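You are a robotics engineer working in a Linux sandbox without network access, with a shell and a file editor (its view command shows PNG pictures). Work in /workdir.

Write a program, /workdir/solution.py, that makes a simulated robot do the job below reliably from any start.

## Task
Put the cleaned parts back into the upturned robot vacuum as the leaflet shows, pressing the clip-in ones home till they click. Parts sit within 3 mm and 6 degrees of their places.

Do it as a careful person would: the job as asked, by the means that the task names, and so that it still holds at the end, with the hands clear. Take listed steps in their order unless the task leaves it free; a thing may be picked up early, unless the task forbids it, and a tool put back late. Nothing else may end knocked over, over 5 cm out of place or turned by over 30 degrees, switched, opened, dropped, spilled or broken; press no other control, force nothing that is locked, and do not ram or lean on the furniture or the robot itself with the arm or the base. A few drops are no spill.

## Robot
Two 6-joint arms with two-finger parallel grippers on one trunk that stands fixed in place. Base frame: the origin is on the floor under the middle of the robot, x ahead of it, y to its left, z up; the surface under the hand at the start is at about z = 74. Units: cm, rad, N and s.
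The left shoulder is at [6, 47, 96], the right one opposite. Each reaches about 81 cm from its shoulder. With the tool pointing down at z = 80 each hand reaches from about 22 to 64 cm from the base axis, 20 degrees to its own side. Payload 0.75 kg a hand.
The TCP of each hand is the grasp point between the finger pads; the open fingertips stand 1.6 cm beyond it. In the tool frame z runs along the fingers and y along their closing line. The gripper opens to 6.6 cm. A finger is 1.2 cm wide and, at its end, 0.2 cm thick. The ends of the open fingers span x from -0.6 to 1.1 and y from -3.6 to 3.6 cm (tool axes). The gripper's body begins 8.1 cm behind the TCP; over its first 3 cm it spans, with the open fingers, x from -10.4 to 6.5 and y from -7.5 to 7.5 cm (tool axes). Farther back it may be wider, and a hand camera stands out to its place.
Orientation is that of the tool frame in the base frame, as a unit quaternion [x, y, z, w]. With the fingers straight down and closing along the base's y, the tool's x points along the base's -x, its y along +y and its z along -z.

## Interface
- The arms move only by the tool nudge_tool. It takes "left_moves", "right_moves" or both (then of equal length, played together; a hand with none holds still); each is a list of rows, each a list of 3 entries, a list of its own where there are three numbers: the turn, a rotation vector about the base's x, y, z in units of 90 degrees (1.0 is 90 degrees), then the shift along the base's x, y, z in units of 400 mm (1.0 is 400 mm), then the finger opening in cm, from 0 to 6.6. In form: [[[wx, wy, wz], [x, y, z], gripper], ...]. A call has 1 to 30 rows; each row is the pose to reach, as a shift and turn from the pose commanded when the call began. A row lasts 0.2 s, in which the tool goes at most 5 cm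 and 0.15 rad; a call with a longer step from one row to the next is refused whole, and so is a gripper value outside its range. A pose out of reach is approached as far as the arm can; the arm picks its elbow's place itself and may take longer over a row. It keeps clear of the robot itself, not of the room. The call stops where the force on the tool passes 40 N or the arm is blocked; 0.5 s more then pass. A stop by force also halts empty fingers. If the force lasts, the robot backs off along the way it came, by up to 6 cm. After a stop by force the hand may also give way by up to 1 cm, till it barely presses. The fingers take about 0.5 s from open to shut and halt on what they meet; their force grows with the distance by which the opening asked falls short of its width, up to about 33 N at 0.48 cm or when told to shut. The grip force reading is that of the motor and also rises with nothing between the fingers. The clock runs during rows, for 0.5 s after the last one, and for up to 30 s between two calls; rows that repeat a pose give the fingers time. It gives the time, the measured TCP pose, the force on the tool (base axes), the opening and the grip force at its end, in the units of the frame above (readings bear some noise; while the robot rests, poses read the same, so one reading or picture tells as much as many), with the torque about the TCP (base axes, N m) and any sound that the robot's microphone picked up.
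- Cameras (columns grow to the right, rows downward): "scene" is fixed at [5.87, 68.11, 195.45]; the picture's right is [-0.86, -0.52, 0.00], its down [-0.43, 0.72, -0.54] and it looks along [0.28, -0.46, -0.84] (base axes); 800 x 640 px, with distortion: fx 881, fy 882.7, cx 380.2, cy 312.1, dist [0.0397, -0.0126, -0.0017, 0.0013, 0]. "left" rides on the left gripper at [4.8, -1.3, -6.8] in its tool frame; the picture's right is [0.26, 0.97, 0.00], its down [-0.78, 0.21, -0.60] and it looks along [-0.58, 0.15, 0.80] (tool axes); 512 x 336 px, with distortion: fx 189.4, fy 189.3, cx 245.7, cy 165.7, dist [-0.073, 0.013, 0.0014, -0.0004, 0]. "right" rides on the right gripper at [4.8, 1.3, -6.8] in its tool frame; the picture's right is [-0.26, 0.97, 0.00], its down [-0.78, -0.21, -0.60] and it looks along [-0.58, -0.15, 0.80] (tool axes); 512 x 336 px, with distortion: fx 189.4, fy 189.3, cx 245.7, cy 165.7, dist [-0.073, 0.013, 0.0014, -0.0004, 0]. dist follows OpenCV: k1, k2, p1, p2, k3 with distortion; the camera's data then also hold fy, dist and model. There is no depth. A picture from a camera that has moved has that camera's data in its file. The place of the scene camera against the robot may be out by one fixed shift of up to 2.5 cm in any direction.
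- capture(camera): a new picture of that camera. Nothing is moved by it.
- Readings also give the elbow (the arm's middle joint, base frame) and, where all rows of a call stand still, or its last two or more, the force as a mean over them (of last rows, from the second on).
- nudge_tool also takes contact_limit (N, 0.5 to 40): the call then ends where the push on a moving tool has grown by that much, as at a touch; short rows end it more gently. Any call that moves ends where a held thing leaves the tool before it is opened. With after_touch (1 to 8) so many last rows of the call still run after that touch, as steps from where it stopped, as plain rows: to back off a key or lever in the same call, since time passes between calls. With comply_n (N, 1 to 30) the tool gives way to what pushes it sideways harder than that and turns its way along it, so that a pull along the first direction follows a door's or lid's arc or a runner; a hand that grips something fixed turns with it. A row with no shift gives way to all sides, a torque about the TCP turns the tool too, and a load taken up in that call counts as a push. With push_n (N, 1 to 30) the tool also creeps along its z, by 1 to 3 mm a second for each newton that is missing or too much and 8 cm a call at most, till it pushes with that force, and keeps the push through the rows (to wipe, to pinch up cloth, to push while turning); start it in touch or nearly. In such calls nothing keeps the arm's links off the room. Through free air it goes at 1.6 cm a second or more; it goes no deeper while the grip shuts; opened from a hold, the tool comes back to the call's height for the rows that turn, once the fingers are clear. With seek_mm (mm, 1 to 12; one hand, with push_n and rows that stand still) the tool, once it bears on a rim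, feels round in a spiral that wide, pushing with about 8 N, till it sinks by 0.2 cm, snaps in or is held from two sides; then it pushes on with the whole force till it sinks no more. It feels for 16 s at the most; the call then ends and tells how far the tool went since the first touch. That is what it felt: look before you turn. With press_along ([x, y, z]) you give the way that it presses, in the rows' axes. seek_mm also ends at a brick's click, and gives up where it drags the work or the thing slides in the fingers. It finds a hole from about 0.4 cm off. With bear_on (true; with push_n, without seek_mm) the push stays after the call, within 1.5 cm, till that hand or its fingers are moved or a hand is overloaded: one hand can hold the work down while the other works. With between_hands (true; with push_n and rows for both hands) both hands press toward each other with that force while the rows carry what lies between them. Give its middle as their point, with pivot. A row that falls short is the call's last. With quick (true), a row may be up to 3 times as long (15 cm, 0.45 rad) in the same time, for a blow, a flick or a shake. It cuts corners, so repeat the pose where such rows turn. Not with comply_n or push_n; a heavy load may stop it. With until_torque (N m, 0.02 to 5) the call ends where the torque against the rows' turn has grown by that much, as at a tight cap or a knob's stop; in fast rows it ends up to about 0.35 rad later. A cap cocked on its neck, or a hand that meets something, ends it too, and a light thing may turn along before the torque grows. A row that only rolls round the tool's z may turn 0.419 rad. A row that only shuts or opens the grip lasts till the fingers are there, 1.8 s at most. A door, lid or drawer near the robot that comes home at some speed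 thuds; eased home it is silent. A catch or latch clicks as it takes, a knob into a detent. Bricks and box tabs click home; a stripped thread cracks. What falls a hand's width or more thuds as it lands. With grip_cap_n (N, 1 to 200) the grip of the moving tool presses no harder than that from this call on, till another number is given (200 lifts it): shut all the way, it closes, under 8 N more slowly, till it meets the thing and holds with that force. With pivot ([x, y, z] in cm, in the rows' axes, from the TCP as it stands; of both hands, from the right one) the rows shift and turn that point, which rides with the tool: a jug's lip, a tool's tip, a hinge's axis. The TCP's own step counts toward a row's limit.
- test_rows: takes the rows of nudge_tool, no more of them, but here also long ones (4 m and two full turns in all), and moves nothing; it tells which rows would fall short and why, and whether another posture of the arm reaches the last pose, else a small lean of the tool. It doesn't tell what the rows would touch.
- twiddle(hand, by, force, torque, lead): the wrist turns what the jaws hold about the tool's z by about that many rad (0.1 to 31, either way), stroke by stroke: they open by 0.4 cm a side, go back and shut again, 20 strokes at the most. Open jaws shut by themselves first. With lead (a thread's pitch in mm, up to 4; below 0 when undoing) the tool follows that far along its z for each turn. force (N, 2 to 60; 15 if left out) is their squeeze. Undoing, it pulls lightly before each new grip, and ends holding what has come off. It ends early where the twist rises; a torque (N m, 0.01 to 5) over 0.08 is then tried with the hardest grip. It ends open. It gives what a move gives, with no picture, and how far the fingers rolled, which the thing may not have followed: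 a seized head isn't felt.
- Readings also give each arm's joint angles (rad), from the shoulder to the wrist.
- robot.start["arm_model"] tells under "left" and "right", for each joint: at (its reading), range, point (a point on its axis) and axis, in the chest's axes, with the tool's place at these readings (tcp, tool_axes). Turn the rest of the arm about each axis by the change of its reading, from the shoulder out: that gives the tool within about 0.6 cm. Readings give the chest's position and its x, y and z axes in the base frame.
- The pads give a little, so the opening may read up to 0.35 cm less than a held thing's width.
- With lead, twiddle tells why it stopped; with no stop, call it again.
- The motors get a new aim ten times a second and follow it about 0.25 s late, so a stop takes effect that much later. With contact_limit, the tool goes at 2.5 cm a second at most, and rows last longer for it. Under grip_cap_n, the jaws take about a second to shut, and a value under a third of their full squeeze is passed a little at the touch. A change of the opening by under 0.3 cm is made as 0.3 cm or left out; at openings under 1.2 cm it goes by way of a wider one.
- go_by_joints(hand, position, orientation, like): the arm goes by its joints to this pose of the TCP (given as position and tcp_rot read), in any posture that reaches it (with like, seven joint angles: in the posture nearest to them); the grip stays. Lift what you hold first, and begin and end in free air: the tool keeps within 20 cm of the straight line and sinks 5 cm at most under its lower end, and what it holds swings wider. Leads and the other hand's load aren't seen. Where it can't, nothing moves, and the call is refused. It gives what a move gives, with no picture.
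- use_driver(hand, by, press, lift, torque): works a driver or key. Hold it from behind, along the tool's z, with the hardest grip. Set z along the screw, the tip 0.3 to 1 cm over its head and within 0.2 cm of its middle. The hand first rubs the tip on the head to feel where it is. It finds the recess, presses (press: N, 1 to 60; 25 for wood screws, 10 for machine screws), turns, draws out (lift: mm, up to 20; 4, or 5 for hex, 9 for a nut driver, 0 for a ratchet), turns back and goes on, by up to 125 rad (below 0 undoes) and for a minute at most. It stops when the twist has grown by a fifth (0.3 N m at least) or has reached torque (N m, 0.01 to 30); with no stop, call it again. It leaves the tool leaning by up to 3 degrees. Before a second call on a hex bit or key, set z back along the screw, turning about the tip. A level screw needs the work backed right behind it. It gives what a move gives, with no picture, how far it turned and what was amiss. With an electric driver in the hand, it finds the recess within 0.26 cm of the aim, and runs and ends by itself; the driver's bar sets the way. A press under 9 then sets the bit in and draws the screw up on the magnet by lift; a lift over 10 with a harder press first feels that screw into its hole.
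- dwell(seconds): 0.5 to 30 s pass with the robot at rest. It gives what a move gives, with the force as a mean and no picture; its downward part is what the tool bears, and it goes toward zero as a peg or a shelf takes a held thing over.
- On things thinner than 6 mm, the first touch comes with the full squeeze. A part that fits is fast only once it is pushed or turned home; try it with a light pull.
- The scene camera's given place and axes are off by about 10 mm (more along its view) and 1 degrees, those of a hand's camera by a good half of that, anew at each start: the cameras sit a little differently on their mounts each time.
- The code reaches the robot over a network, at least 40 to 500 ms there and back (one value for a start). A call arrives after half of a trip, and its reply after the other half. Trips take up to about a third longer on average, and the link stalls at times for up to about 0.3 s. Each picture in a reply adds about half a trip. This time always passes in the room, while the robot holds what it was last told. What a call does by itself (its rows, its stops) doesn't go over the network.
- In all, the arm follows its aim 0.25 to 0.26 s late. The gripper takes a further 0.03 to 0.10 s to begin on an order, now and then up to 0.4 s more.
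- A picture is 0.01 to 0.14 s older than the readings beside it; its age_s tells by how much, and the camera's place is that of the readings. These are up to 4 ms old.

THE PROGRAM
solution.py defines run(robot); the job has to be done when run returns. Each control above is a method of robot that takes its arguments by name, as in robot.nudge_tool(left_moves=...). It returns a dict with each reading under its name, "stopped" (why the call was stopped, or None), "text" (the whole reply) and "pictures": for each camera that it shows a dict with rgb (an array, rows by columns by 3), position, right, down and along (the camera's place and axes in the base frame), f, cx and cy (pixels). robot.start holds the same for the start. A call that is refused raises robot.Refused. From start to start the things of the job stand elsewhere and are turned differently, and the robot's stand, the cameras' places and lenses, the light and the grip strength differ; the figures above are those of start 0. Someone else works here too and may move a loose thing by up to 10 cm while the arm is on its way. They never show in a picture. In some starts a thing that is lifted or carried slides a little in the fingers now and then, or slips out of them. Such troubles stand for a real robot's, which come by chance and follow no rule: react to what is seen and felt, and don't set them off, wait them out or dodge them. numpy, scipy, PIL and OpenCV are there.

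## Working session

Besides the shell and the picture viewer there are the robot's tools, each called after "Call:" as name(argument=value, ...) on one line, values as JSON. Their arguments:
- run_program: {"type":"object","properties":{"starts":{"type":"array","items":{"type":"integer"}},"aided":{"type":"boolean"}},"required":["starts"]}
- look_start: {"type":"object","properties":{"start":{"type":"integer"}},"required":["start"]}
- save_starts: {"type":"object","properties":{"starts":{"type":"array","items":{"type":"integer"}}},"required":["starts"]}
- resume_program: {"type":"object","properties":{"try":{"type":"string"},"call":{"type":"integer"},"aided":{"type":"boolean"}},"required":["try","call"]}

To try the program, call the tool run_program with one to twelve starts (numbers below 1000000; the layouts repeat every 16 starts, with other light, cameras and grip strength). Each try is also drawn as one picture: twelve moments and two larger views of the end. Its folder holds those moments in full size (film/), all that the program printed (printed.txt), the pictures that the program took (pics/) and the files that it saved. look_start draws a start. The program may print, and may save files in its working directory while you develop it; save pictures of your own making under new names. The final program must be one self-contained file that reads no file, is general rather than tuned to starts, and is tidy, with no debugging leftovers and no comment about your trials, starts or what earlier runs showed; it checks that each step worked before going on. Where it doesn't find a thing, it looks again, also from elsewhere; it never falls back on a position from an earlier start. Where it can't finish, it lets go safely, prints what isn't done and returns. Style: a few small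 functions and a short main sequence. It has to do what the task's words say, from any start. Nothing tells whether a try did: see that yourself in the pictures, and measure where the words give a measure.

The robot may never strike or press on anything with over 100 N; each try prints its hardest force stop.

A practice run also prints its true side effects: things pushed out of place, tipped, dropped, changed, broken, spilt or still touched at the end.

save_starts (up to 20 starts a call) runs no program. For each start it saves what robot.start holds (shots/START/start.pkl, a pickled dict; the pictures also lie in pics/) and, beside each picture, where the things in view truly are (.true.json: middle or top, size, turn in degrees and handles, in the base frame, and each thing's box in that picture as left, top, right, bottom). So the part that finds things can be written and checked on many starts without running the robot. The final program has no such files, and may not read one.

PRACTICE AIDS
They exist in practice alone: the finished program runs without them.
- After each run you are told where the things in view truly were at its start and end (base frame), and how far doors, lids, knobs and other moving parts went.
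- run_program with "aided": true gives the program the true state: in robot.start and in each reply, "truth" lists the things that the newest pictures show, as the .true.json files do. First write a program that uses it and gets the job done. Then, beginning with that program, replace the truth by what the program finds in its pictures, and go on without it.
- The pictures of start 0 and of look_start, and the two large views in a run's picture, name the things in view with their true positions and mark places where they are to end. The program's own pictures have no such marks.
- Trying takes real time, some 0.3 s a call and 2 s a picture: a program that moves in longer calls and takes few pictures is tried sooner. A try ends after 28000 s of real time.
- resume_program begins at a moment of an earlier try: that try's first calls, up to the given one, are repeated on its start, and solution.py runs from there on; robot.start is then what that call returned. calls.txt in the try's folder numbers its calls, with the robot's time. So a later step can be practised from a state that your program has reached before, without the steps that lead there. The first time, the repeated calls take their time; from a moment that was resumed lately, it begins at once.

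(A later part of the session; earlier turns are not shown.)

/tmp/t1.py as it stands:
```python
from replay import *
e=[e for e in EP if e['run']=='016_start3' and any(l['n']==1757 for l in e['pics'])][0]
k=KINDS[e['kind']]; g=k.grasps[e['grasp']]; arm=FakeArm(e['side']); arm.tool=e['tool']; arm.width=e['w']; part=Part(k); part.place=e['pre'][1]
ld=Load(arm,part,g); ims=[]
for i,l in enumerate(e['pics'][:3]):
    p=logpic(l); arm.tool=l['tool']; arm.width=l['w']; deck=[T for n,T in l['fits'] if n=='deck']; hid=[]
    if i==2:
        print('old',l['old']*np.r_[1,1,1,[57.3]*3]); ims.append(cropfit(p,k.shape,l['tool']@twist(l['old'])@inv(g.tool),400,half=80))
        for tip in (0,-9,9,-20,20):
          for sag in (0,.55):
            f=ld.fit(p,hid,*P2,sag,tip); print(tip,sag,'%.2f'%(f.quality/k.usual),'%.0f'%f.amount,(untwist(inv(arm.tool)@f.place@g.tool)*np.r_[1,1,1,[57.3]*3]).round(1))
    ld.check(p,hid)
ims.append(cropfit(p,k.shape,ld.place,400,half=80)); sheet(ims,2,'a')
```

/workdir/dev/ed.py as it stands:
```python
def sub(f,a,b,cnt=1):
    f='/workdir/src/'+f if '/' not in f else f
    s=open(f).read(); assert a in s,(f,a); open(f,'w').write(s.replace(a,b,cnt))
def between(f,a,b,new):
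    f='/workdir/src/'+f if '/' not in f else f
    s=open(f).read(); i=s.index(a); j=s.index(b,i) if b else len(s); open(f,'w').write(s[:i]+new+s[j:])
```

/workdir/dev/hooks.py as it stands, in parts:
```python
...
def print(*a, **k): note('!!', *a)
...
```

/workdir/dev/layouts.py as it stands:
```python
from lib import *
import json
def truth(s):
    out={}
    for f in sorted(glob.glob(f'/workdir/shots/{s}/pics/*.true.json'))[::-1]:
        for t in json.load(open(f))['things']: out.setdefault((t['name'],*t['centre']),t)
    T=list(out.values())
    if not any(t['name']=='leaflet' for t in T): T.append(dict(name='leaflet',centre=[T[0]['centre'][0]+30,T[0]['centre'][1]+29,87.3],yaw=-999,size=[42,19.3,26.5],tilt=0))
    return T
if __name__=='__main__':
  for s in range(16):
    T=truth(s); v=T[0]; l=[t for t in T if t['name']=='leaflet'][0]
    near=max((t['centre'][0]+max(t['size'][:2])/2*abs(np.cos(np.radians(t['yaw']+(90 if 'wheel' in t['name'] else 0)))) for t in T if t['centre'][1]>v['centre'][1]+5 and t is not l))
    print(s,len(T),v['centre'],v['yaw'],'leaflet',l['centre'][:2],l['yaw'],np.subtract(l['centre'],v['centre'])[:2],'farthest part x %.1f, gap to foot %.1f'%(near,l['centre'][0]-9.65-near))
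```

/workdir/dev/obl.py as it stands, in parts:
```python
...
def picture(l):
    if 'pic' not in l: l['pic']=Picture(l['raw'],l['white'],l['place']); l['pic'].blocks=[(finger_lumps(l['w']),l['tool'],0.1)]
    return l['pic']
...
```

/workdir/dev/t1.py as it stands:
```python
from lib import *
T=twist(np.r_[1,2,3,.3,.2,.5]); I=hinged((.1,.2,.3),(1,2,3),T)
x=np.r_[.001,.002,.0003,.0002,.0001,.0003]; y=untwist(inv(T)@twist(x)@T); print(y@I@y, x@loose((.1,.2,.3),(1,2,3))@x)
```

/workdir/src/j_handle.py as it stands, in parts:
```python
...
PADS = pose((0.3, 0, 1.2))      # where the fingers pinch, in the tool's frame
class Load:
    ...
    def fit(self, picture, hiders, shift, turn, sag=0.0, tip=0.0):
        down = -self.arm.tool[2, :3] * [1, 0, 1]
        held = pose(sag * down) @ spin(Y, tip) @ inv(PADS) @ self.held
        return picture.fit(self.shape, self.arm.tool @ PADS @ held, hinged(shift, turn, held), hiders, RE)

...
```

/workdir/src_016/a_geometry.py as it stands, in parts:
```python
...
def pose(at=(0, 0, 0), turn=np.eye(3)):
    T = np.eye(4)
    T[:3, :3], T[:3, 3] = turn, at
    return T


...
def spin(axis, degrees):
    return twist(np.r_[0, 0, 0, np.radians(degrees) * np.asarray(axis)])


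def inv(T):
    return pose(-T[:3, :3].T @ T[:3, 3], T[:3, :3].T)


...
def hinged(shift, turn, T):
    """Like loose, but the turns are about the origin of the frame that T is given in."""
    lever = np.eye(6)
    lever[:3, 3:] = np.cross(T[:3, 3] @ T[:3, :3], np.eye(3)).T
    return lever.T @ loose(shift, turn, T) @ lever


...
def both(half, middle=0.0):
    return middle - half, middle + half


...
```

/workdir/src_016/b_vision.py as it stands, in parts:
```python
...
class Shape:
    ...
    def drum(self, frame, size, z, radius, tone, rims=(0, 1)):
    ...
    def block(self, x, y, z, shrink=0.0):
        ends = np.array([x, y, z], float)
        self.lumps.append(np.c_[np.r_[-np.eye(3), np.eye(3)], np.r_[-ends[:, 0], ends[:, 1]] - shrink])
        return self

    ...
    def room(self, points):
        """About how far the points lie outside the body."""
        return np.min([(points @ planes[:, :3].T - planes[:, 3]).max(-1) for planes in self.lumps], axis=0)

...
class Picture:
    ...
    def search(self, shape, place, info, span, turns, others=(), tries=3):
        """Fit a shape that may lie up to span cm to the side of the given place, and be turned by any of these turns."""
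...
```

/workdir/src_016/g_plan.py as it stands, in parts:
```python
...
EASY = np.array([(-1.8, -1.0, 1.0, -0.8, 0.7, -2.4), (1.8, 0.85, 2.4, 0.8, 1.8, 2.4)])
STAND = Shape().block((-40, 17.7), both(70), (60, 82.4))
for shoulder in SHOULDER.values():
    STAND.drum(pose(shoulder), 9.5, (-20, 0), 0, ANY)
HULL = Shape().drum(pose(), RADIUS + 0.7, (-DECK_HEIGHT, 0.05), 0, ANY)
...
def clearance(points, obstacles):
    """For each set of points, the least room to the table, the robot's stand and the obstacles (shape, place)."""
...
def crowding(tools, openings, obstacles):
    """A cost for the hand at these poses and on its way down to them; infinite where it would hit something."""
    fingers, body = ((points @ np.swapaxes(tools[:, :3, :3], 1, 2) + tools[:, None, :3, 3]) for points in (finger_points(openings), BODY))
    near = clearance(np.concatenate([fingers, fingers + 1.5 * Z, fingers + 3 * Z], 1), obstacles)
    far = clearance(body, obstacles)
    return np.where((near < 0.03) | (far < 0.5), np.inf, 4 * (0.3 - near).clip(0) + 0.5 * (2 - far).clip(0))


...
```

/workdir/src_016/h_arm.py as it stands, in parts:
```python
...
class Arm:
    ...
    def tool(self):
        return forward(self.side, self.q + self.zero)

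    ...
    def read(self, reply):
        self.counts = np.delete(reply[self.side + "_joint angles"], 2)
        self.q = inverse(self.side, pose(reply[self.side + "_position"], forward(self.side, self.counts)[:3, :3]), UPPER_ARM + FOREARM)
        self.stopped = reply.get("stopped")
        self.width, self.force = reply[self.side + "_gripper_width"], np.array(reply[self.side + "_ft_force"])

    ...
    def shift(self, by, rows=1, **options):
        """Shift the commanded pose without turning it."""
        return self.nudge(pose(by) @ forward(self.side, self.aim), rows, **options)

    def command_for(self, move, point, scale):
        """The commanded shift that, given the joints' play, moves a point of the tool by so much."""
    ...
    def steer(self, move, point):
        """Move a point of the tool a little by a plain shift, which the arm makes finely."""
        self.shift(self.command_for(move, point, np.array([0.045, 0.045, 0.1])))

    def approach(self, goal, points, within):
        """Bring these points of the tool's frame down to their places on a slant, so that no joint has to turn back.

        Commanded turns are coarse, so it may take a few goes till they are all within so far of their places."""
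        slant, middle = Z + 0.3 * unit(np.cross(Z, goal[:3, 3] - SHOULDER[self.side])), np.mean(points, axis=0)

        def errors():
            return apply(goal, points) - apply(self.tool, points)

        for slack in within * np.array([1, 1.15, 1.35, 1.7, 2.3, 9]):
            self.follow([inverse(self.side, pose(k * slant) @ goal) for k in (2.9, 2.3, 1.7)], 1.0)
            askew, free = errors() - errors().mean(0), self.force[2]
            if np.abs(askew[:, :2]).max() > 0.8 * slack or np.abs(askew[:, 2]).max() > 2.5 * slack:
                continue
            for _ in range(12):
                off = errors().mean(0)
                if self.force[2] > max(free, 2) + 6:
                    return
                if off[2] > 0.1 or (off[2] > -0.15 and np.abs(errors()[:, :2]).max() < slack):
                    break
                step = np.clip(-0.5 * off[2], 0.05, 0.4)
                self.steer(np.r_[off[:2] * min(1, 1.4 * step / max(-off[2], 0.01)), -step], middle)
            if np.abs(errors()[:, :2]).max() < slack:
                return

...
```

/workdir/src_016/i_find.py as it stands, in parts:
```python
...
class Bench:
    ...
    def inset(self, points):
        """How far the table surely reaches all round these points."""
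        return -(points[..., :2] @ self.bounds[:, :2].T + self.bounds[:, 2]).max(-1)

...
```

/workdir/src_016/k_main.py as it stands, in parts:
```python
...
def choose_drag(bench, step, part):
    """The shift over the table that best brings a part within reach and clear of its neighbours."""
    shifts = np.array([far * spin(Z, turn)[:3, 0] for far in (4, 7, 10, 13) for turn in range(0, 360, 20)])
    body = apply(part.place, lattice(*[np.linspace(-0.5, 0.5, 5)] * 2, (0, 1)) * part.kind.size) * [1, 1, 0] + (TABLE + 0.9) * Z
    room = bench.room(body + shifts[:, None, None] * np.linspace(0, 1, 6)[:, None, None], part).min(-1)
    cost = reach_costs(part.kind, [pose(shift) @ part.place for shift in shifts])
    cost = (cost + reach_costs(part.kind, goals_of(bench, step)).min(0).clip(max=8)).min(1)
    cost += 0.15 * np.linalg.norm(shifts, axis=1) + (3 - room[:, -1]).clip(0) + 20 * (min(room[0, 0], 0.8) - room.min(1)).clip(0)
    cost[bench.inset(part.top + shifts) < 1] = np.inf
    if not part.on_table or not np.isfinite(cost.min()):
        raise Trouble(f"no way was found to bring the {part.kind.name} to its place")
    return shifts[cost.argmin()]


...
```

View /workdir/pics/a.png

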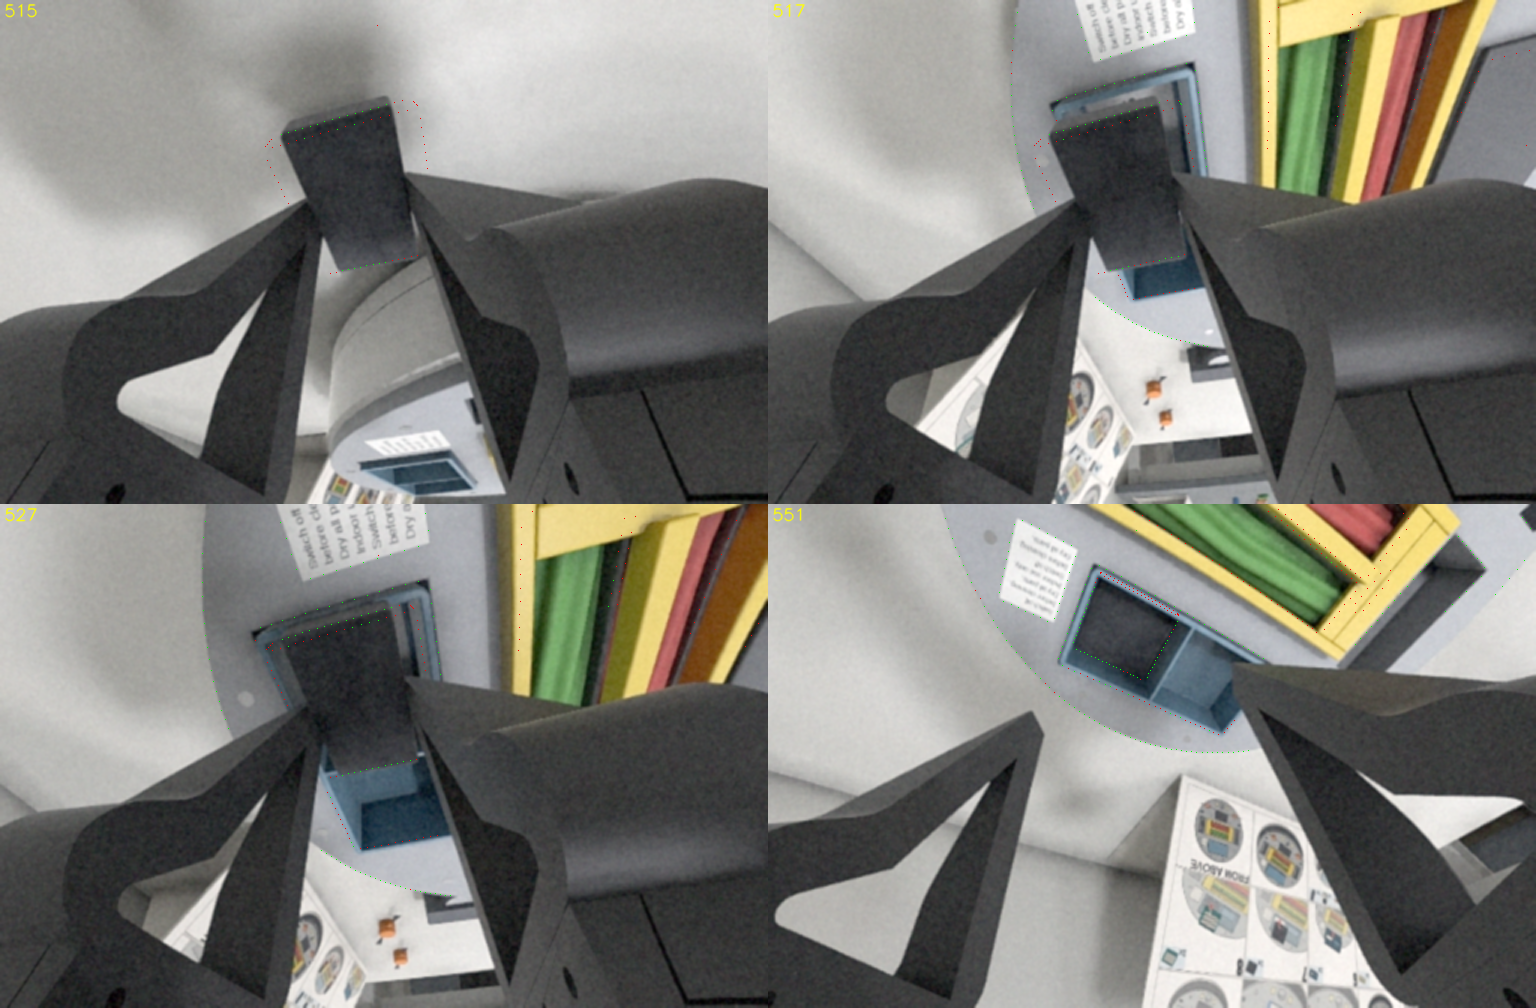

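```bash
cd /workdir/dev; PYTHONPATH=.:$PYTHONPATH python3 /tmp/t1.py
```

```text
old [  0.42    0.     -0.34    0.1   -17.801  -2.5  ]
0 0 0.46 98 [-0.1  0.  -0.2  0.2  4.1  0. ]
0 0.55 0.39 98 [-0.3  0.   0.6  0.2 -1.3  0.1]
-9 0 0.46 101 [-0.1  0.  -0.1  0.2 -3.6  0.1]
-9 0.55 0.43 102 [ -0.2   0.    0.6   0.2 -11.4   0.1]
9 0 0.46 98 [-0.1  0.  -0.2  0.2  5.3  0. ]
9 0.55 0.40 98 [-0.3  0.   0.5  0.2  0.6  0.1]
-20 0 0.74 110 [  0.6   0.   -0.2   0.2 -35.8   0.1]
-20 0.55 0.76 103 [  0.6   0.    0.2   0.2 -38.1   0.1]
20 0 0.36 88 [-0.6  0.   0.1  0.2 15.8  0. ]
20 0.55 0.39 97 [-0.4  0.   0.6  0.2  1.4  0.1]
```

View /workdir/pics/a.png

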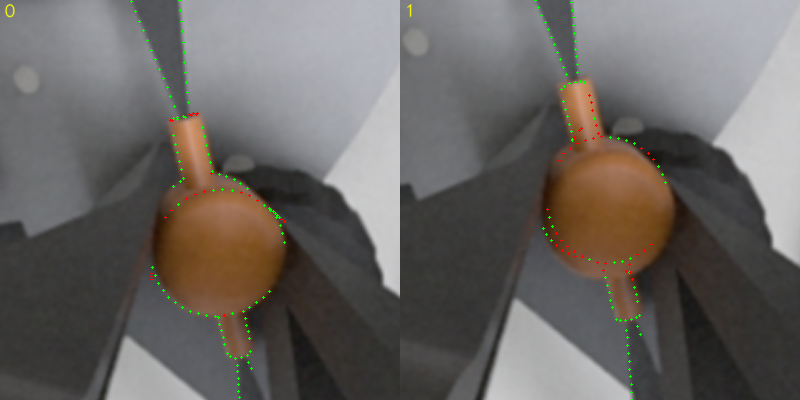

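```bash
cd /workdir/dev; cat > /tmp/e1.py <<'EOF'
from ed import *
between('j_handle.py','    def fit(self, picture, hiders, shift','def find_again','''    def fit(self, picture, hiders, shift, turn, slip=pose()):
        held = slip @ inv(PADS) @ self.held
        return picture.fit(self.shape, self.arm.tool @ PADS @ held, hinged(shift, turn, held), hiders, (6, 4, 3, 2))

    def check(self, picture, hiders=(), margin=0.05):
        """Refit the part in the hand. It is taken as slid or tipped between the pads only if that fits much better, and about as well."""
        usual, first, down = self.part.kind.usual, not self.quality, -self.arm.tool[2, :3] * [1, 0, 1]
        best = still = self.fit(picture, hiders, *(((0.1, 0.03, 0.12), (0.6, 1.2, 0.6)) if first else (0.015, 0.15)))

        def merit(fit):
            return fit.quality if fit is still else fit.quality - margin * usual - max(self.quality - fit.quality, 0)

        for tip in (0, -9, 9, -18, 18):
            slips = [pose(shift) @ spin(Y, tip) for shift in (0 * down, 0.55 * down, tip / 40 * X, -tip / 40 * X)[:4 if tip else 2]]
            best = max([best, *(self.fit(picture, hiders, (0.25, 0.005, 0.25), (0.05, 5, 0.05), slip) for slip in slips)], key=merit)
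            if best.quality > 0.8 * usual:
                break
        if best.quality > 0.45 * usual and (first or best is not still):
            self.held, self.quality = inv(self.arm.tool) @ best.place, self.quality or min(best.quality, 0.9 * usual)
        return best


''')
EOF
PYTHONPATH=.:$PYTHONPATH python3 /tmp/e1.py; python3 replay.py -v > /tmp/rv.txt; grep -E "016_start3 17" /tmp/rv.txt | cut -c1-200; grep -v start /tmp/rv.txt
```

```text
016_start3 174 1 q0.65 nom [-0.33 -0.05  0.06 -1.4 ] old [-0.19 -0.05  0.   -1.23] new [-0.21 -0.05  0.02 -1.09] tilt 5 dev [-0.1  0.  -0.  -0.2  0.6  0.2]
016_start3 1748 1 q1.01 nom [ 0.05  0.    0.03 -0.55] old [ 0.05 -0.01  0.03 -0.58] new [ 0.05 -0.02  0.02 -0.53] tilt 2 dev [ 0.   0.  -0.1  0.2 -0.   0.1]
016_start3 1757 2 q0.43 nom [  0.08   0.02  -0.08 -11.78] old [0.09 0.01 0.12 0.76] new [  0.07   0.    -0.09 -11.76] tilt 15 dev [ 0.   0.  -0.1  0.2 -0.   0.1]
016_start3 1759 3 q0.74 nom [  0.13  -0.04  -0.19 -16.65] old [ 0.16 -0.05  0.01  0.86] new [-0.08  0.02 -0.42 21.42] tilt 18 dev [  0.6   0.    0.2   0.2 -38.4   0.1]
016_start3 1770 4 q0.67 nom [ 0.18 -0.03 -0.13 17.02] old [ 0.15 -0.01  0.07 -0.72] new [ 0.06  0.01 -0.42 19.33] tilt 1 dev [  0.6   0.    0.2   0.2 -38.4   0.1]
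battery cover 5.0    1 n14 | nom xy 0.13 z 0.15 t 1.2 | old xy 0.10 z 0.07 t 0.6 | new xy 0.08 z 0.07 t 0.9
battery cover 5.0    2 n13 | nom xy 0.84 z 0.28 t 0.8 | old xy 0.79 z 0.28 t 0.6 | new xy 0.79 z 0.28 t 0.4
battery pack 3.8     1 n14 | nom xy 0.09 z 0.06 t 0.9 | old xy 0.07 z 0.04 t 0.5 | new xy 0.07 z 0.04 t 0.5
battery pack 3.8     2 n12 | nom xy 0.10 z 0.09 t 0.7 | old xy 0.06 z 0.04 t 0.4 | new xy 0.06 z 0.04 t 0.5
cassette lid 5.6     1 n12 | nom xy 0.16 z 0.16 t 1.2 | old xy 0.13 z 0.12 t 0.9 | new xy 0.14 z 0.12 t 1.0
cassette lid 5.6     2 n11 | nom xy 0.16 z 0.14 t 1.9 | old xy 0.32 z 0.10 t 1.4 | new xy 0.24 z 0.11 t 1.4
dust cassette 0.2    1 n 9 | nom xy 1.28 z 0.34 t 2.7 | old xy 1.31 z 0.15 t 0.5 | new xy 1.31 z 0.17 t 0.4
dust cassette 0.2    2 n 9 | nom xy 1.33 z 0.32 t 2.9 | old xy 1.34 z 0.17 t 0.5 | new xy 1.36 z 0.19 t 0.9
dust cassette 5.6    1 n 3 | nom xy 0.16 z 0.09 t 0.3 | old xy 0.23 z 0.06 t 0.1 | new xy 0.23 z 0.14 t 0.3
dust cassette 5.6    2 n 3 | nom xy 0.12 z 0.13 t 1.0 | old xy 0.26 z 0.15 t 0.6 | new xy 0.18 z 0.17 t 1.1
foam filter 4.6      1 n 5 | nom xy 0.14 z 0.24 t 1.0 | old xy 0.30 z 0.57 t 4.1 | new xy 0.15 z 0.28 t 2.2
foam filter 4.6      2 n 5 | nom xy 0.25 z 0.26 t 5.9 | old xy 0.37 z 0.70 t 5.5 | new xy 0.24 z 0.35 t 6.4
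foam filter 5.2      1 n 6 | nom xy 0.13 z 0.31 t 1.7 | old xy 0.31 z 0.50 t 4.0 | new xy 0.21 z 0.32 t 2.3
foam filter 5.2      2 n 4 | nom xy 0.18 z 0.32 t 10.6 | old xy 0.42 z 0.52 t 14.7 | new xy 0.17 z 0.25 t 6.7
green roller 2.6     1 n13 | nom xy 0.08 z 0.14 t 24.4 | old xy 0.06 z 0.07 t 24.3 | new xy 0.06 z 0.07 t 24.3
green roller 2.6     2 n13 | nom xy 0.08 z 0.12 t 0.6 | old xy 0.09 z 0.09 t 0.7 | new xy 0.08 z 0.07 t 1.0
pleated filter 4.6   1 n 7 | nom xy 0.11 z 0.26 t 0.2 | old xy 0.11 z 0.06 t 0.6 | new xy 0.11 z 0.06 t 0.4
pleated filter 4.6   2 n 7 | nom xy 0.10 z 0.22 t 0.8 | old xy 0.11 z 0.05 t 0.6 | new xy 0.11 z 0.05 t 0.7
pleated filter 5.2   1 n 3 | nom xy 0.43 z 0.48 t 2.3 | old xy 0.45 z 0.08 t 0.5 | new xy 0.45 z 0.08 t 0.5
pleated filter 5.2   2 n 3 | nom xy 0.45 z 0.45 t 3.1 | old xy 0.45 z 0.07 t 0.6 | new xy 0.45 z 0.07 t 0.4
red roller 2.6       1 n14 | nom xy 0.08 z 0.12 t 0.8 | old xy 0.06 z 0.05 t 0.6 | new xy 0.05 z 0.04 t 0.6
red roller 2.6       2 n12 | nom xy 0.07 z 0.13 t 0.9 | old xy 0.06 z 0.11 t 0.6 | new xy 0.05 z 0.05 t 0.7
roller guard 0.8     1 n15 | nom xy 0.11 z 0.05 t 0.4 | old xy 0.06 z 0.07 t 0.4 | new xy 0.06 z 0.05 t 0.4
roller guard 0.8     2 n15 | nom xy 0.12 z 0.18 t 1.0 | old xy 0.05 z 0.12 t 0.5 | new xy 0.08 z 0.17 t 0.6
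side brush 2.2       1 n14 | nom xy 0.12 z 0.09 t 0.6 | old xy 0.12 z 0.09 t 1.2 | new xy 0.12 z 0.09 t 0.6
side brush 2.2       2 n14 | nom xy 0.14 z 0.14 t 3.2 | old xy 0.14 z 0.14 t 1.6 | new xy 0.14 z 0.14 t 3.2
swivel caster 3.1    1 n11 | nom xy 0.10 z 0.27 t 0.7 | old xy 0.16 z 0.14 t 1.3 | new xy 0.15 z 0.12 t 1.5
swivel caster 3.1    2 n11 | nom xy 0.15 z 0.26 t 0.4 | old xy 0.15 z 0.13 t 2.4 | new xy 0.16 z 0.12 t 1.2
wheel unit 1.9       1 n15 | nom xy 0.14 z 0.20 t 1.3 | old xy 0.12 z 0.12 t 1.6 | new xy 0.10 z 0.08 t 0.8
wheel unit 1.9       2 n15 | nom xy 0.14 z 0.20 t 2.5 | old xy 0.14 z 0.19 t 2.6 | new xy 0.11 z 0.11 t 2.1
```

```bash
cd /workdir/dev; cp /tmp/rv.txt /tmp/rv6.txt; sed -i 's/hinged(shift, turn, held), hiders, (6, 4, 3, 2))/hinged(shift, turn, held), hiders, (6 if slip[0, 0] == 1 else 10, 5, 3, 2))/' ../src/j_handle.py;  python3 replay.py -v > /tmp/rv.txt; python3 - <<'EOF'
import re
a=open('/tmp/rv6.txt').read().split('\n'); b=open('/tmp/rv.txt').read().split('\n')
for x,y in zip(a,b):
    if 'start' in x:
        f=lambda s:[float(v) for v in re.search(r'new \[(.*?)\]',s)[1].split()]
        u,v=f(x),f(y)
        if max(abs(p-q)*w for p,q,w in zip(u,v,(1,1,1,0.04)))>0.12: print(x[:22],x[x.index('nom'):x.index('old')],'r6',u,'r10',v,y[y.index('tilt'):])
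EOF
grep -v start /tmp/rv.txt | grep -E "foam|wheel|caster|brush|lid"
```

```text
016_start1 492 2 q0.41 nom [  0.08   0.33   0.51 -21.21]  r6 [0.24, 0.17, -0.23, -13.03] r10 [0.28, 0.6, 0.74, -22.41] tilt 30 dev [ 0.4  0.2 -0.2 -1.1  0.6 -0. ]
016_start3 1757 2 q0.4 nom [  0.08   0.02  -0.08 -11.78]  r6 [0.07, 0.0, -0.09, -11.76] r10 [-0.12, 0.09, -0.32, 20.9] tilt 15 dev [  0.6   0.    0.2   0.2 -38.    0.1]
016_start8 527 2 q0.59 nom [-0.03 -0.05 -0.17 -0.53]  r6 [-0.06, -0.12, -0.34, -1.86] r10 [0.25, -0.12, -0.2, 2.4] tilt 5 dev [  0.7   0.1  -0.    0.2 -11.5   0.2]
cassette lid 5.6     1 n12 | nom xy 0.16 z 0.16 t 1.2 | old xy 0.13 z 0.12 t 0.9 | new xy 0.14 z 0.12 t 1.0
cassette lid 5.6     2 n11 | nom xy 0.16 z 0.14 t 1.9 | old xy 0.32 z 0.10 t 1.4 | new xy 0.24 z 0.11 t 1.4
foam filter 4.6      1 n 5 | nom xy 0.14 z 0.24 t 1.0 | old xy 0.30 z 0.57 t 4.1 | new xy 0.15 z 0.29 t 2.2
foam filter 4.6      2 n 5 | nom xy 0.25 z 0.26 t 5.9 | old xy 0.37 z 0.70 t 5.5 | new xy 0.26 z 0.32 t 6.4
foam filter 5.2      1 n 6 | nom xy 0.13 z 0.31 t 1.7 | old xy 0.31 z 0.50 t 4.0 | new xy 0.21 z 0.32 t 1.9
foam filter 5.2      2 n 4 | nom xy 0.18 z 0.32 t 10.6 | old xy 0.42 z 0.52 t 14.7 | new xy 0.34 z 0.43 t 11.3
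side brush 2.2       1 n14 | nom xy 0.12 z 0.09 t 0.6 | old xy 0.12 z 0.09 t 1.2 | new xy 0.12 z 0.09 t 0.6
side brush 2.2       2 n14 | nom xy 0.14 z 0.14 t 3.2 | old xy 0.14 z 0.14 t 1.6 | new xy 0.14 z 0.16 t 5.6
swivel caster 3.1    1 n11 | nom xy 0.10 z 0.27 t 0.7 | old xy 0.16 z 0.14 t 1.3 | new xy 0.15 z 0.12 t 1.5
swivel caster 3.1    2 n11 | nom xy 0.15 z 0.26 t 0.4 | old xy 0.15 z 0.13 t 2.4 | new xy 0.16 z 0.12 t 1.2
wheel unit 1.9       1 n15 | nom xy 0.14 z 0.20 t 1.3 | old xy 0.12 z 0.12 t 1.6 | new xy 0.10 z 0.08 t 0.8
wheel unit 1.9       2 n15 | nom xy 0.14 z 0.20 t 2.5 | old xy 0.14 z 0.19 t 2.6 | new xy 0.11 z 0.10 t 2.1
```

```bash
cd /workdir/dev; sed -i 's/(6 if slip\[0, 0\] == 1 else 10, 5, 3, 2))/(6, 4, 3, 2))/' ../src/j_handle.py; grep -h "body" ../runs/01[56]*/trace.txt | cut -c1-600 | awk 'NR%12==1' | head -8; grep -c "body" ../runs/01[56]*/trace.txt; cat body1.py; cat feas.py; cat trace.py
```

```text
[315] STOP None [('right hand out of reach, approached as far as the arm can', "row 10 (row 10: the arm would meet the robot's body; short by 0.4 cm and 0.0 rad)")]
[892] STOP None [('right hand out of reach, approached as far as the arm can', "row 1 (row 1: the arm would meet the robot's body; short by 0.4 cm and 0.0 rad)")]
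[1313] STOP None [('left hand out of reach, approached as far as the arm can', "row 1 (row 1: the arm would meet the robot's body; short by 0.8 cm and 0.0 rad)")]
[1325] STOP None [('left hand out of reach, approached as far as the arm can', "row 1 (row 1: the arm would meet the robot's body; short by 0.8 cm and 0.0 rad)")]
[1337] STOP None [('left hand out of reach, approached as far as the arm can', "row 1 (row 1: the arm would meet the robot's body; short by 0.7 cm and 0.0 rad)")]
[1349] STOP None [('left hand out of reach, approached as far as the arm can', "row 1 (row 1: the arm would meet the robot's body; short by 0.7 cm and 0.0 rad)")]
[1361] STOP None [('left hand out of reach, approached as far as the arm can', "row 1 (row 1: the arm would meet the robot's body; short by 0.8 cm and 0.0 rad)")]
[1591] STOP None [('left hand out of reach, approached as far as the arm can', "row 1 (row 1: the arm would meet the robot's body; short by 0.3 cm and 0.0 rad)")]
../runs/015_start0/trace.txt:0
../runs/015_start1/trace.txt:0
../runs/015_start12/trace.txt:0
../runs/015_start15/trace.txt:0
../runs/015_start2/trace.txt:0
../runs/015_start4/trace.txt:0
../runs/015_start5/trace.txt:0
../runs/015_start6/trace.txt:0
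../runs/015_start8/trace.txt:0
../runs/015_start9/trace.txt:0
../runs/016_start1/trace.txt:0
../runs/016_start3/trace.txt:86
../runs/016_start4/trace.txt:0
../runs/016_start6/trace.txt:139
../runs/016_start7/trace.txt:0
../runs/016_start8/trace.txt:0
from lib import *
rows=[];ok=[]
for run in [r.split('/')[-1] for r in sorted(glob.glob('../runs/01[456]_*'))]:
    try: L=load(run)
    except Exception as e: print(run,e); continue
    for l in L:
        if l['call']!='nudge_tool' or 'q' not in l: continue
        k=[v for k,v in l['r'].items() if 'reach' in k]
        T=forward(l['side'],l['q']); w=l['r'][l['side']+'_gripper_width']
        if k and 'body' in k[0]: rows.append((run,l['n'],l['side'],l['q'],w,k[0]))
        elif not k and T[0,3]<36: ok.append((run,l['n'],l['side'],l['q'],w))
    del L
pickle.dump((rows,ok),open('body.pkl','wb'))
last=None
for run,n,side,q,w,k in rows:
    T=forward(side,q)
    if last is not None and apart(T,last)[0]<1.5 and apart(T,last)[1]<5: continue
    last=T; P=apply(T,np.r_[BODY,finger_points(w)]); r=STAND.room(P); i=r.argmin()
    print(run,n,side,'tcp',T[:3,3].round(1),'x',T[:3,0].round(2),'z',T[:3,2].round(2),'q',q.round(2),'w',w,'room %.1f'%r[i],P[i].round(1),np.r_[BODY,finger_points(w)][i].round(1),k.split(';')[-1])
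from layouts import *
def world(s,rng=None):
    T=truth(s); v=T[0]; deck=pose(v['centre'][:2]+[81.])@spin(Z,v['yaw']); b=Bench([FakeArm('left'),FakeArm('right')],deck); n=0
    for a in b.arms.values(): a.parked=False
    for t in T:
        if t['name'] not in('leaflet','robot vacuum'):
            k=KN.get(t['name'])
            if k is None: k=(GREEN_ROLLER,RED_ROLLER)[n]; n+=1
            next(p for p in b.parts if p.kind is k and p.place is None).place=pose(t['centre'][:2]+[74.])@spin(Z,t['yaw'])@(ON_SIDE if t['tilt']>45 else pose())
    b.mark_bounds()
    return b
def tilt(T): return int(round(np.degrees(np.arccos(-T[2,2]))*(1 if T[2,0]>0 else -1)))
def short(k): return k.name.split()[0][:4]+k.name.split()[1][:1]
def route_for(b,step,part):
    goals=[raised(b.seat(step)@spin(Z,t),step.release) for t in step.kind.turns]; obs=b.obstacles(part)
    r=plan_route(step.kind,part.place,goals,resting_spots(b,part),obs)
    return r,goals
if __name__=='__main__':
  for s in map(int,sys.argv[1:]) if sys.argv[1:] else range(16):
    b=world(s); out=[]; t0=time.time()
    for step in STEPS:
        part=next(p for p in b.parts if p.kind is step.kind and not p.seated); k=step.kind
        if k is CASSETTE: out.append('(%.1f)'%max(reach_costs(st.kind, goals_of(b, st, b.seat(step) @ st.seat)).min() for st in STEPS if st.within))
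        if k is CASSETTE and far_off(b):
            d=pose(3.2*unit((SHOULDER['right']-b.deck[:3,3])*[1,1,0]))@turned(b.deck,-8); out.append('PULL')
            for p in b.parts:
                if p.seated: p.place=d@inv(b.deck)@p.place
            b.deck=d
        r,goals=route_for(b,step,part)
        for _ in range(2):
            if not r:
                try: by=choose_drag(b,step,part); touch_pose(b,part.top,part)
                except Trouble as t: out.append(str(t)[:12]); break
                part.place=pose(by)@part.place; out.append('drag%s'%by[:2].round().astype(int)); r,goals=route_for(b,step,part)
        if not r: out.append('%s:FAIL(%s)'%(short(k),'pick' if not np.isfinite(reach_costs(k,[part.place])).any() else 'goal' if not np.isfinite(reach_costs(k,goals)).any() else 'hit'))
        else:
            txt=[];cur=part.place
            for side,g,to in r: txt.append('%s%d/%d'%(side[0].upper(),tilt(cur@g.tool),tilt(to@g.tool))); cur=to
            gc=strain(r[-1][0],r[-1][2]@r[-1][1].tool)
            if len(r)>1 or gc>2.5: out.append(short(k)+':'+'>'.join(txt)+('[%.0f]'%gc if gc>2.5 else '')+'ROUGH'*r[-1][1].rough)
        part.place,part.seated=b.seat(step),True
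        try: sd,T=touch_pose(b,part.top,part)
        except Trouble: out.append(short(k)+':NOTOUCH')
    print(s,b.deck[:2,3].round(0),' '.join(out),'%.0fs'%(time.time()-t0),flush=True)


# ======== dev tracing
import traceback
def fmt(T): x=untwist(T); return ('%s %s'%(x[:3].round(2).tolist(),np.degrees(x[3:]).round(1).tolist())).replace(',','')
STATE={}
def truth_of(kind,near):
    for l in LOG[::-1]:
        c=[t for t in l['r'].get('truth',[]) if t['name'].split()[-1]==kind.name.split()[-1] and (t['name'].split()[0]==kind.name.split()[0] or 'filter' not in t['name'])]
        v=[t for t in l['r'].get('truth',[]) if t['name']=='robot vacuum']
        if c and v:
            D=pose(v[0]['centre'][:2]+[81.])@spin(Z,v[0]['yaw']); t=min(c,key=lambda t:np.linalg.norm(np.array(t['centre'])-near))
            return 'TRUE deck xy %s foot %.1f yaw %.0f tilt %s vac %s %s'%(apply(inv(D),t['centre'])[:2].round(1),t['foot_top_z'][0]-81,(t['yaw']-v[0]['yaw']+180)%360-180,t['tilt'],v[0]['centre'][:2],v[0]['yaw'])
        if l['call']=='capture': return ''
    return ''
def wrap(owner,name,after):
    f=globals()[name] if owner is None else getattr(owner,name)
    def g(*a,**k):
        n=NCALL[0]; r=f(*a,**k); msg=after(r,*a,**k)
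        if msg: note(name,'n%d'%(NCALL[0]-n),' '.join(msg.split()))
        return r
    if owner is None: globals()[name]=g
    else: setattr(owner,name,g)
def tiltof(T): return int(round(np.degrees(np.arccos(-T[2,2]))*(1 if T[2,0]>0 else -1)))
def snap(b): LOG[-1]['bench']=dict(deck=b.deck,home=b.home,bounds=b.bounds,parts=[(p.kind.name,p.place,p.seated) for p in b.parts],arms={s:(a.zero,a.mount) for s,a in b.arms.items()})
wrap(None,'drag',lambda r,b,part,by:'%s by %s %s'%(part.kind.name,by,truth_of(part.kind,part.last_seen)))
wrap(None,'pull_vacuum',lambda r,b,step:'%.1f cm %.0f deg'%apart(b.home,b.deck))
wrap(None,'choose_route',lambda r,b,step,part,sh:snap(b) or 'NONE %s at %s'%(part.kind.name,part.place[:3,3]) if r is None else snap(b) or '%s %s w%.1f tilt %d/%d turn %s from %s to %s'%(step.kind.name,r[0],r[1].width,tiltof(part.place@r[1].tool),tiltof(r[2]@r[1].tool),r[3],part.place[:2,3].round(),r[2][:2,3].round()))
def lastcap(): return [l for l in LOG if l['call']=='capture'][-1]
def _chk(r,load,picture=None,hiders=(),margin=0):
    lastcap().setdefault('fits',[]).append((load.part.kind.name,r.place))
    return 'q%.2f w%.2f held %s'%(r.quality/load.part.kind.usual,load.arm.width,fmt(load.held@load.grasp.tool))
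wrap(Load,'check',_chk)
def _dk(r,b,p,step):
    lastcap().setdefault('fits',[]).append(('deck',r.place)); old=STATE.get('deck',b.deck); STATE['deck']=b.deck
    rel=''
    if b.load:
        rel='| rel '+fmt(inv(b.seat(step))@b.load.place@(spin(Z,180) if (inv(b.seat(step))@b.load.place)[0,0]<0 else np.eye(4)))+' '+truth_of(step.kind,b.load.place[:3,3]).split(' vac')[0]
    return 'q%.2f a%.0f d %s %s'%(r.quality,r.amount,untwist(inv(old)@b.deck)[:3].round(2),rel)
wrap(None,'find_deck_again',_dk)
def _fa(r,b,p,part):
    lastcap().setdefault('fits',[]).append((part.kind.name,part.place)); return None if r else 'NOT FOUND'
wrap(None,'find_again',_fa)
wrap(Arm,'lower',lambda r,a,goal,point=TIP*Z:'above %.2f off %s rot %s F %s'%(r,(apply(a.tool,point)-apply(goal,point))[:2],np.degrees(untwist(a.tool@inv(goal))[3:]).round(1),a.force))
wrap(Arm,'approach',lambda r,a,goal,pts,w:'%s rot %s'%((apply(a.tool,pts)-apply(goal,pts)).mean(0),np.degrees(untwist(a.tool@inv(goal))[3:]).round(1)))
wrap(Arm,'lean',lambda r,a,f:'%s tip %s F %s'%(f[2],apply(a.tool,TIP*Z),a.force))
def _in(r,b,step,part):
    if part.place is None: return 'LOST '+truth_of(step.kind,part.last_seen)
    lastcap().setdefault('fits',[]).append((part.kind.name,part.place)); return '%s %s %s'%(r,fmt(inv(b.seat(step,part.place))@part.place),truth_of(step.kind,part.place[:3,3]))
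wrap(None,'lies_in_bay',_in)
wrap(None,'press',lambda r,b,step,part:('HOME' if r else 'NOT HOME')+' clicked %s'%part.clicked)
wrap(None,'take_stock',lambda r,b,P:[p.kind.name for p in b.parts if p.place is None] and 'missing %s'%[p.kind.name for p in b.parts if p.place is None])
_send2=Arm.send
def send2(self,poses,**o):
    n=len(LOG); ok=_send2(self,poses,**o); r=LOG[-1]['r']
    if not ok: note('STOP',r['stopped'],[(k,v) for k,v in r.items() if 'reach' in k])
    for l in LOG[n:]:
        if 'heard' in l['r']: note('HEARD',l['r']['heard'],'F',self.force)
    return ok
Arm.send=send2
```

```bash
cd /workdir/dev; (python3 feas.py > /tmp/feas_old.txt 2>&1 &) ; sleep 5; cat > /tmp/e1.py <<'EOF'
from ed import *
sub('g_plan.py','block((-40, 17.7), both(70), (60, 82.4))','block((-40, 18.8), both(70), (60, 83.4))')
sub('g_plan.py','STAND.drum(pose(shoulder), 9.5,','STAND.drum(pose(shoulder), 10.5,')
EOF
PYTHONPATH=.:$PYTHONPATH python3 /tmp/e1.py; python3 feas.py > /tmp/feas_new.txt 2>&1; sleep 20; cat /tmp/feas_old.txt; echo; cat /tmp/feas_new.txt
```

```text
0 [42. -2.] (0.6) dustc:R45/45>R30/30 wheeu:L0/0>R15/15 wheeu:L-35/55>L0/0 12s
1 [46. -8.] (0.5) wheeu:L-35/55>R5/5 wheeu:L35/-55>L15/15 sideb:L45/45[3] 7s
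2 [43.  0.] (2.5) PULL dustc:R-15/-15>R-20/-20 pleaf:R0/0>R25/25 wheeu:L0/0>L-40/50>R0/0 wheeu:L50/-40>L0/0 8s
3 [ 41. -12.] (0.0) wheeu:L0/0>L-35/55>R0/0 wheeu:L5/5>L-35/55>R5/5 sideb:L-15/-15>R-10/-10 10s
4 [49. -9.] (3.8) PULL dustc:R-45/-45>R30/30 wheeu:L-35/55>R15/15 wheeu:L-35/55>L25/25 sideb:L25/25>L40/40[3] 8s
5 [45. -3.] (1.8) PULL wheeu:L0/0>L50/-40>R20/20 wheeu:L-10/-10>L-35/55>L0/0 8s
6 [39.  3.] (0.4) dustc:R-20/-20>R35/35[3] drag[-7  0] wheeu:L5/5>L-40/50>R0/0 14s
7 [45. -7.] (0.4) wheeu:L5/5>R10/10 wheeu:L-35/55>L10/10 sideb:L-35/-35[3] 8s
8 [38. -7.] drag[-7 -2] (0.0) wheeu:L15/15>L-40/50>R0/0 wheeu:L0/0>L-35/55>L0/0 10s
9 [ 48. -10.] (2.4) PULL wheeu:L-35/55>R10/10 wheeu:L0/0>L-35/55>L25/25 sideb:L40/40[4] 7s
10 [ 40. -12.] (0.0) wheeu:L40/-50>R0/0 wheeu:L50/-40>R5/5 7s
11 [40. -9.] (0.0) wheeu:L-40/50>R0/0 wheeu:L0/0>L-35/55>L0/0 sideb:L0/0>R-20/-20 8s
12 [ 48. -10.] (0.7) drag[-9  3] wheeu:L-35/55>R5/5 wheeu:L0/0>L-35/55>L30/30 sideb:L35/35>R25/25 8s
13 [ 46. -11.] battc:L25/25[3] (0.1) wheeu:L0/0>L-35/55>R0/0 wheeu:L-35/55>L25/25 sideb:L15/15>R-5/-5 9s
14 [46. -3.] (1.2) dustc:R-15/-15>R35/35 wheeu:L-35/55>R20/20 wheeu:L-35/55>L5/5 10s
15 [47.  0.] (5.6) PULL drag[-10   0] wheeu:L0/0>L-35/55>R0/0 wheeu:L-35/55>L-5/-5 9s

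0 [42. -2.] (0.6) dustc:R45/45>R30/30 wheeu:L0/0>R15/15 wheeu:L-35/55>L0/0 13s
1 [46. -8.] (0.5) wheeu:L-35/55>R5/5 wheeu:L35/-55>L15/15 sideb:L45/45[3] 7s
2 [43.  0.] (2.5) PULL dustc:R-15/-15>R-20/-20 pleaf:R0/0>R25/25 wheeu:L0/0>L50/-40>R0/0 wheeu:L50/-40>L0/0 8s
3 [ 41. -12.] drag[-1  4] drag[1 4] (0.0) wheeu:L0/0>L50/-40>R0/0 wheeu:L5/5>L-35/55>R15/15 sideb:L-15/-15>R-10/-10 12s
4 [49. -9.] (3.8) PULL dustc:R-45/-45>R30/30 wheeu:L-35/55>R15/15 wheeu:L-35/55>L25/25 sideb:L25/25>L40/40[3] 7s
5 [45. -3.] (1.8) PULL wheeu:L0/0>L50/-40>R20/20 wheeu:L-10/-10>L-35/55>L0/0 9s
6 [39.  3.] no fingertip battp:FAIL(hit) (0.4) dustc:R-20/-20>R35/35[3] drag[-7  0] wheeu:L10/10>L50/-40>R0/0 13s
7 [45. -7.] (0.4) wheeu:L5/5>R10/10 wheeu:L-35/55>L10/10 sideb:L-35/-35[3] 8s
8 [38. -7.] drag[-7 -2] (0.0) wheeu:L15/15>L50/-40>R0/0 wheeu:L0/0>L-35/55>L0/0 10s
9 [ 48. -10.] (2.4) PULL wheeu:L-35/55>R10/10 wheeu:L0/0>L-35/55>L25/25 sideb:L40/40[4] 7s
10 [ 40. -12.] (0.0) wheeu:L40/-50>R0/0 wheeu:L50/-40>R5/5 no fingertip sideb:FAIL(hit) 8s
11 [40. -9.] (0.0) wheeu:L-45/45>R0/0 wheeu:L0/0>L-35/55>L0/0 sideb:L-35/-35[3] 8s
12 [ 48. -10.] (0.7) drag[-9  3] wheeu:L-35/55>R5/5 wheeu:L0/0>L-35/55>L30/30 sideb:L-25/-25>R20/20 8s
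13 [ 46. -11.] battc:L25/25[3] (0.1) wheeu:L0/0>L-40/50>R0/0 wheeu:L-35/55>L25/25 sideb:L15/15>R-5/-5 10s
14 [46. -3.] (1.2) dustc:R-15/-15>R35/35 wheeu:L-35/55>R20/20 wheeu:L-35/55>L5/5 9s
15 [47.  0.] (5.6) PULL drag[-10   0] wheeu:L0/0>L-35/55>R0/0 wheeu:L-35/55>L-5/-5 8s
```

```bash
cd /workdir/dev; cat > /tmp/e1.py <<'EOF'
from ed import *
sub('g_plan.py','block((-40, 18.8), both(70), (60, 83.4))','block((-40, 17.7), both(70), (60, 82.4))')
sub('g_plan.py','STAND.drum(pose(shoulder), 10.5,','STAND.drum(pose(shoulder), 9.5,')
sub('g_plan.py','''    far = clearance(body, obstacles)
    return np.where((near < 0.03) | (far < 0.5), np.inf, 4 * (0.3 - near).clip(0) + 0.5 * (2 - far).clip(0))''','''    far, stand = clearance(body, obstacles), np.minimum(STAND.room(fingers).min(1), STAND.room(body).min(1) - 0.8)
    return np.where((near < 0.03) | (far < 0.5), np.inf, 4 * (0.3 - near).clip(0) + 0.5 * (2 - far).clip(0) + 4 * (2 - stand).clip(0))''')
sub('h_arm.py','''        self.shift(self.command_for(move, point, np.array([0.045, 0.045, 0.1])))''','''        return self.shift(self.command_for(move, point, np.array([0.045, 0.045, 0.1])))''')
sub('h_arm.py','''                self.steer(np.r_[off[:2] * min(1, 1.4 * step / max(-off[2], 0.01)), -step], middle)
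''','''                if not self.steer(np.r_[off[:2] * min(1, 1.4 * step / max(-off[2], 0.01)), -step], middle):
                    break
''')
sub('k_main.py','''    cost[bench.inset(part.top + shifts) < 1] = np.inf''','''    cost += (8 - STAND.room(part.top + shifts + 4 * Z)).clip(0)
    cost[bench.inset(part.top + shifts) < 1] = np.inf''')
EOF
PYTHONPATH=.:$PYTHONPATH python3 /tmp/e1.py; (python3 feas.py 0 1 2 3 4 5 6 7 > /tmp/f1.txt &) ; python3 feas.py 8 9 10 11 12 13 14 15 > /tmp/f2.txt; sleep 15; cat /tmp/f1.txt /tmp/f2.txt; grep -B3 -A25 -m1 "drag n" ../runs/016_start4/trace.txt | cut -c1-260
```

```text
0 [42. -2.] (0.6) dustc:R45/45>R30/30 wheeu:L0/0>R15/15 wheeu:L-35/55>L0/0 13s
1 [46. -8.] (0.5) wheeu:L-35/55>R5/5 wheeu:L35/-55>L15/15 sideb:L45/45[3] 6s
2 [43.  0.] (2.5) PULL dustc:R-15/-15>R-20/-20 pleaf:R0/0>R25/25 wheeu:L0/0>L50/-40>R0/0 wheeu:L50/-40>L0/0 7s
3 [ 41. -12.] (0.0) wheeu:L0/0>L50/-40>R0/0 wheeu:L10/10>L-35/55>R15/15 sideb:L15/15>R10/10 8s
4 [49. -9.] (3.8) PULL dustc:R-45/-45>R30/30 wheeu:L-35/55>R15/15 wheeu:L-35/55>L25/25 sideb:L25/25>L40/40[3] 5s
5 [45. -3.] (1.8) PULL wheeu:L0/0>L50/-40>R20/20 wheeu:L-10/-10>L-35/55>L0/0 6s
6 [39.  3.] (0.4) dustc:R-20/-20>R35/35[3] drag[-7  0] wheeu:L15/15>L50/-40>R0/0 10s
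7 [45. -7.] (0.4) wheeu:L5/5>R10/10 wheeu:L-35/55>L10/10 sideb:L-35/-35[3] 5s
8 [38. -7.] drag[-7 -2] (0.0) wheeu:L15/15>L50/-40>R0/0 wheeu:L0/0>L-35/55>L0/0 10s
9 [ 48. -10.] (2.4) PULL wheeu:L-35/55>R10/10 wheeu:L0/0>L-35/55>L25/25 sideb:L40/40[4] 6s
10 [ 40. -12.] (0.0) wheeu:L40/-50>R0/0 wheeu:L50/-40>R5/5 6s
11 [40. -9.] (0.0) wheeu:L-45/45>R0/0 wheeu:L0/0>L-35/55>L0/0 sideb:L-35/-35[3] 7s
12 [ 48. -10.] (0.7) drag[-9  3] wheeu:L-35/55>R5/5 wheeu:L0/0>L-35/55>L30/30 sideb:L35/35>R25/25 6s
13 [ 46. -11.] battc:L25/25[3] (0.1) wheeu:L0/0>L-35/55>R0/0 wheeu:L-35/55>L25/25 sideb:L15/15>R-5/-5 6s
14 [46. -3.] (1.2) dustc:R-15/-15>R35/35 wheeu:L-35/55>R20/20 wheeu:L-35/55>L5/5 7s
15 [47.  0.] (5.6) PULL drag[-10   0] wheeu:L0/0>L-35/55>R0/0 wheeu:L-35/55>L-5/-5 6s
[464] choose_route n0 NONE dust cassette at [ 77.04 -25.56 73.81]
[471] approach n5 [-0.05 0.03 0.09] rot [-0.2 0.7 0.3]
[478] lower n7 above 0.96 off [0.32 0.06] rot [ 0.4 -1. 0.3] F [2.5 0.4 4.3]
[481] drag n17 dust cassette by [-12.22 -4.45 0. ] TRUE deck xy [18.4 20.8] foot -7.0 yaw 46 tilt 90 vac [49.6, -9.1] -100.0
[482] STOP None [('right hand out of reach, approached as far as the arm can', 'row 3 (row 3: joint 6 at its end (1 is at the shoulder); short by 1.6 cm and 0.017 rad)')]
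[483] STOP None [('right hand out of reach, approached as far as the arm can', 'row 1 (row 1: joint 6 at its end (1 is at the shoulder); short by 0.9 cm and 0.017 rad)')]
[484] STOP None [('right hand out of reach, approached as far as the arm can', 'row 1 (row 1: joint 6 at its end (1 is at the shoulder); short by 0.8 cm and 0.017 rad)')]
[484] !! the right arm was stopped on its way
[485] STOP None [('right hand out of reach, approached as far as the arm can', 'row 1 (row 1: joint 6 at its end (1 is at the shoulder); short by 0.8 cm and 0.0 rad)')]
[486] STOP None [('right hand out of reach, approached as far as the arm can', 'row 2 (row 2: joint 6 at its end (1 is at the shoulder); short by 1.6 cm and 0.017 rad)')]
[487] STOP None [('right hand out of reach, approached as far as the arm can', 'row 1 (row 1: joint 6 at its end (1 is at the shoulder); short by 1.4 cm and 0.017 rad)')]
[487] !! the right arm was stopped on its way
[488] STOP None [('right hand out of reach, approached as far as the arm can', 'row 1 (row 1: joint 6 at its end (1 is at the shoulder); short by 1.2 cm and 0.0 rad)')]
[489] STOP None [('right hand out of reach, approached as far as the arm can', 'row 1 (row 1: joint 6 at its end (1 is at the shoulder); short by 1.2 cm and 0.0 rad)')]
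[490] STOP None [('right hand out of reach, approached as far as the arm can', 'row 1 (row 1: joint 6 at its end (1 is at the shoulder); short by 1.0 cm and 0.0 rad)')]
[490] !! the right arm was stopped on its way
[491] STOP None [('right hand out of reach, approached as far as the arm can', 'row 1 (row 1: joint 6 at its end (1 is at the shoulder); short by 1.0 cm and 0.0 rad)')]
[492] STOP None [('right hand out of reach, approached as far as the arm can', 'row 2 (row 2: joint 6 at its end (1 is at the shoulder); short by 0.9 cm and 0.017 rad)')]
[493] STOP None [('right hand out of reach, approached as far as the arm can', 'row 2 (row 2: joint 6 at its end (1 is at the shoulder); short by 0.5 cm and 0.017 rad)')]
[493] !! the right arm was stopped on its way
[494] STOP None [('right hand out of reach, approached as far as the arm can', 'row 4 (row 4: joint 6 at its end (1 is at the shoulder); short by 0.4 cm and 0.017 rad)')]
[495] STOP None [('right hand out of reach, approached as far as the arm can', 'row 9 (row 9: joint 6 at its end (1 is at the shoulder); short by 0.4 cm and 0.052 rad)')]
[496] STOP None [('right hand out of reach, approached as far as the arm can', 'row 4 (row 4: joint 6 at its end (1 is at the shoulder); short by 0.5 cm and 0.105 rad)')]
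[496] !! the right arm was stopped on its way
[496] STEP FAILED the dust cassette could not be brought to its place
[497] STOP None [('right hand out of reach, approached as far as the arm can', 'row 5 (row 5: joint 6 at its end (1 is at the shoulder); short by 1.6 cm and 0.052 rad)')]
[498] STOP None [('right hand out of reach, approached as far as the arm can', 'row 4 (row 4: joint 6 at its end (1 is at the shoulder); short by 2.4 cm and 0.07 rad)')]
[499] STOP None [('right hand out of reach, approached as far as the arm can', 'row 3 (row 3: joint 6 at its end (1 is at the shoulder); short by 2.4 cm and 0.07 rad)')]
[499] !! the right arm was stopped on its way
```

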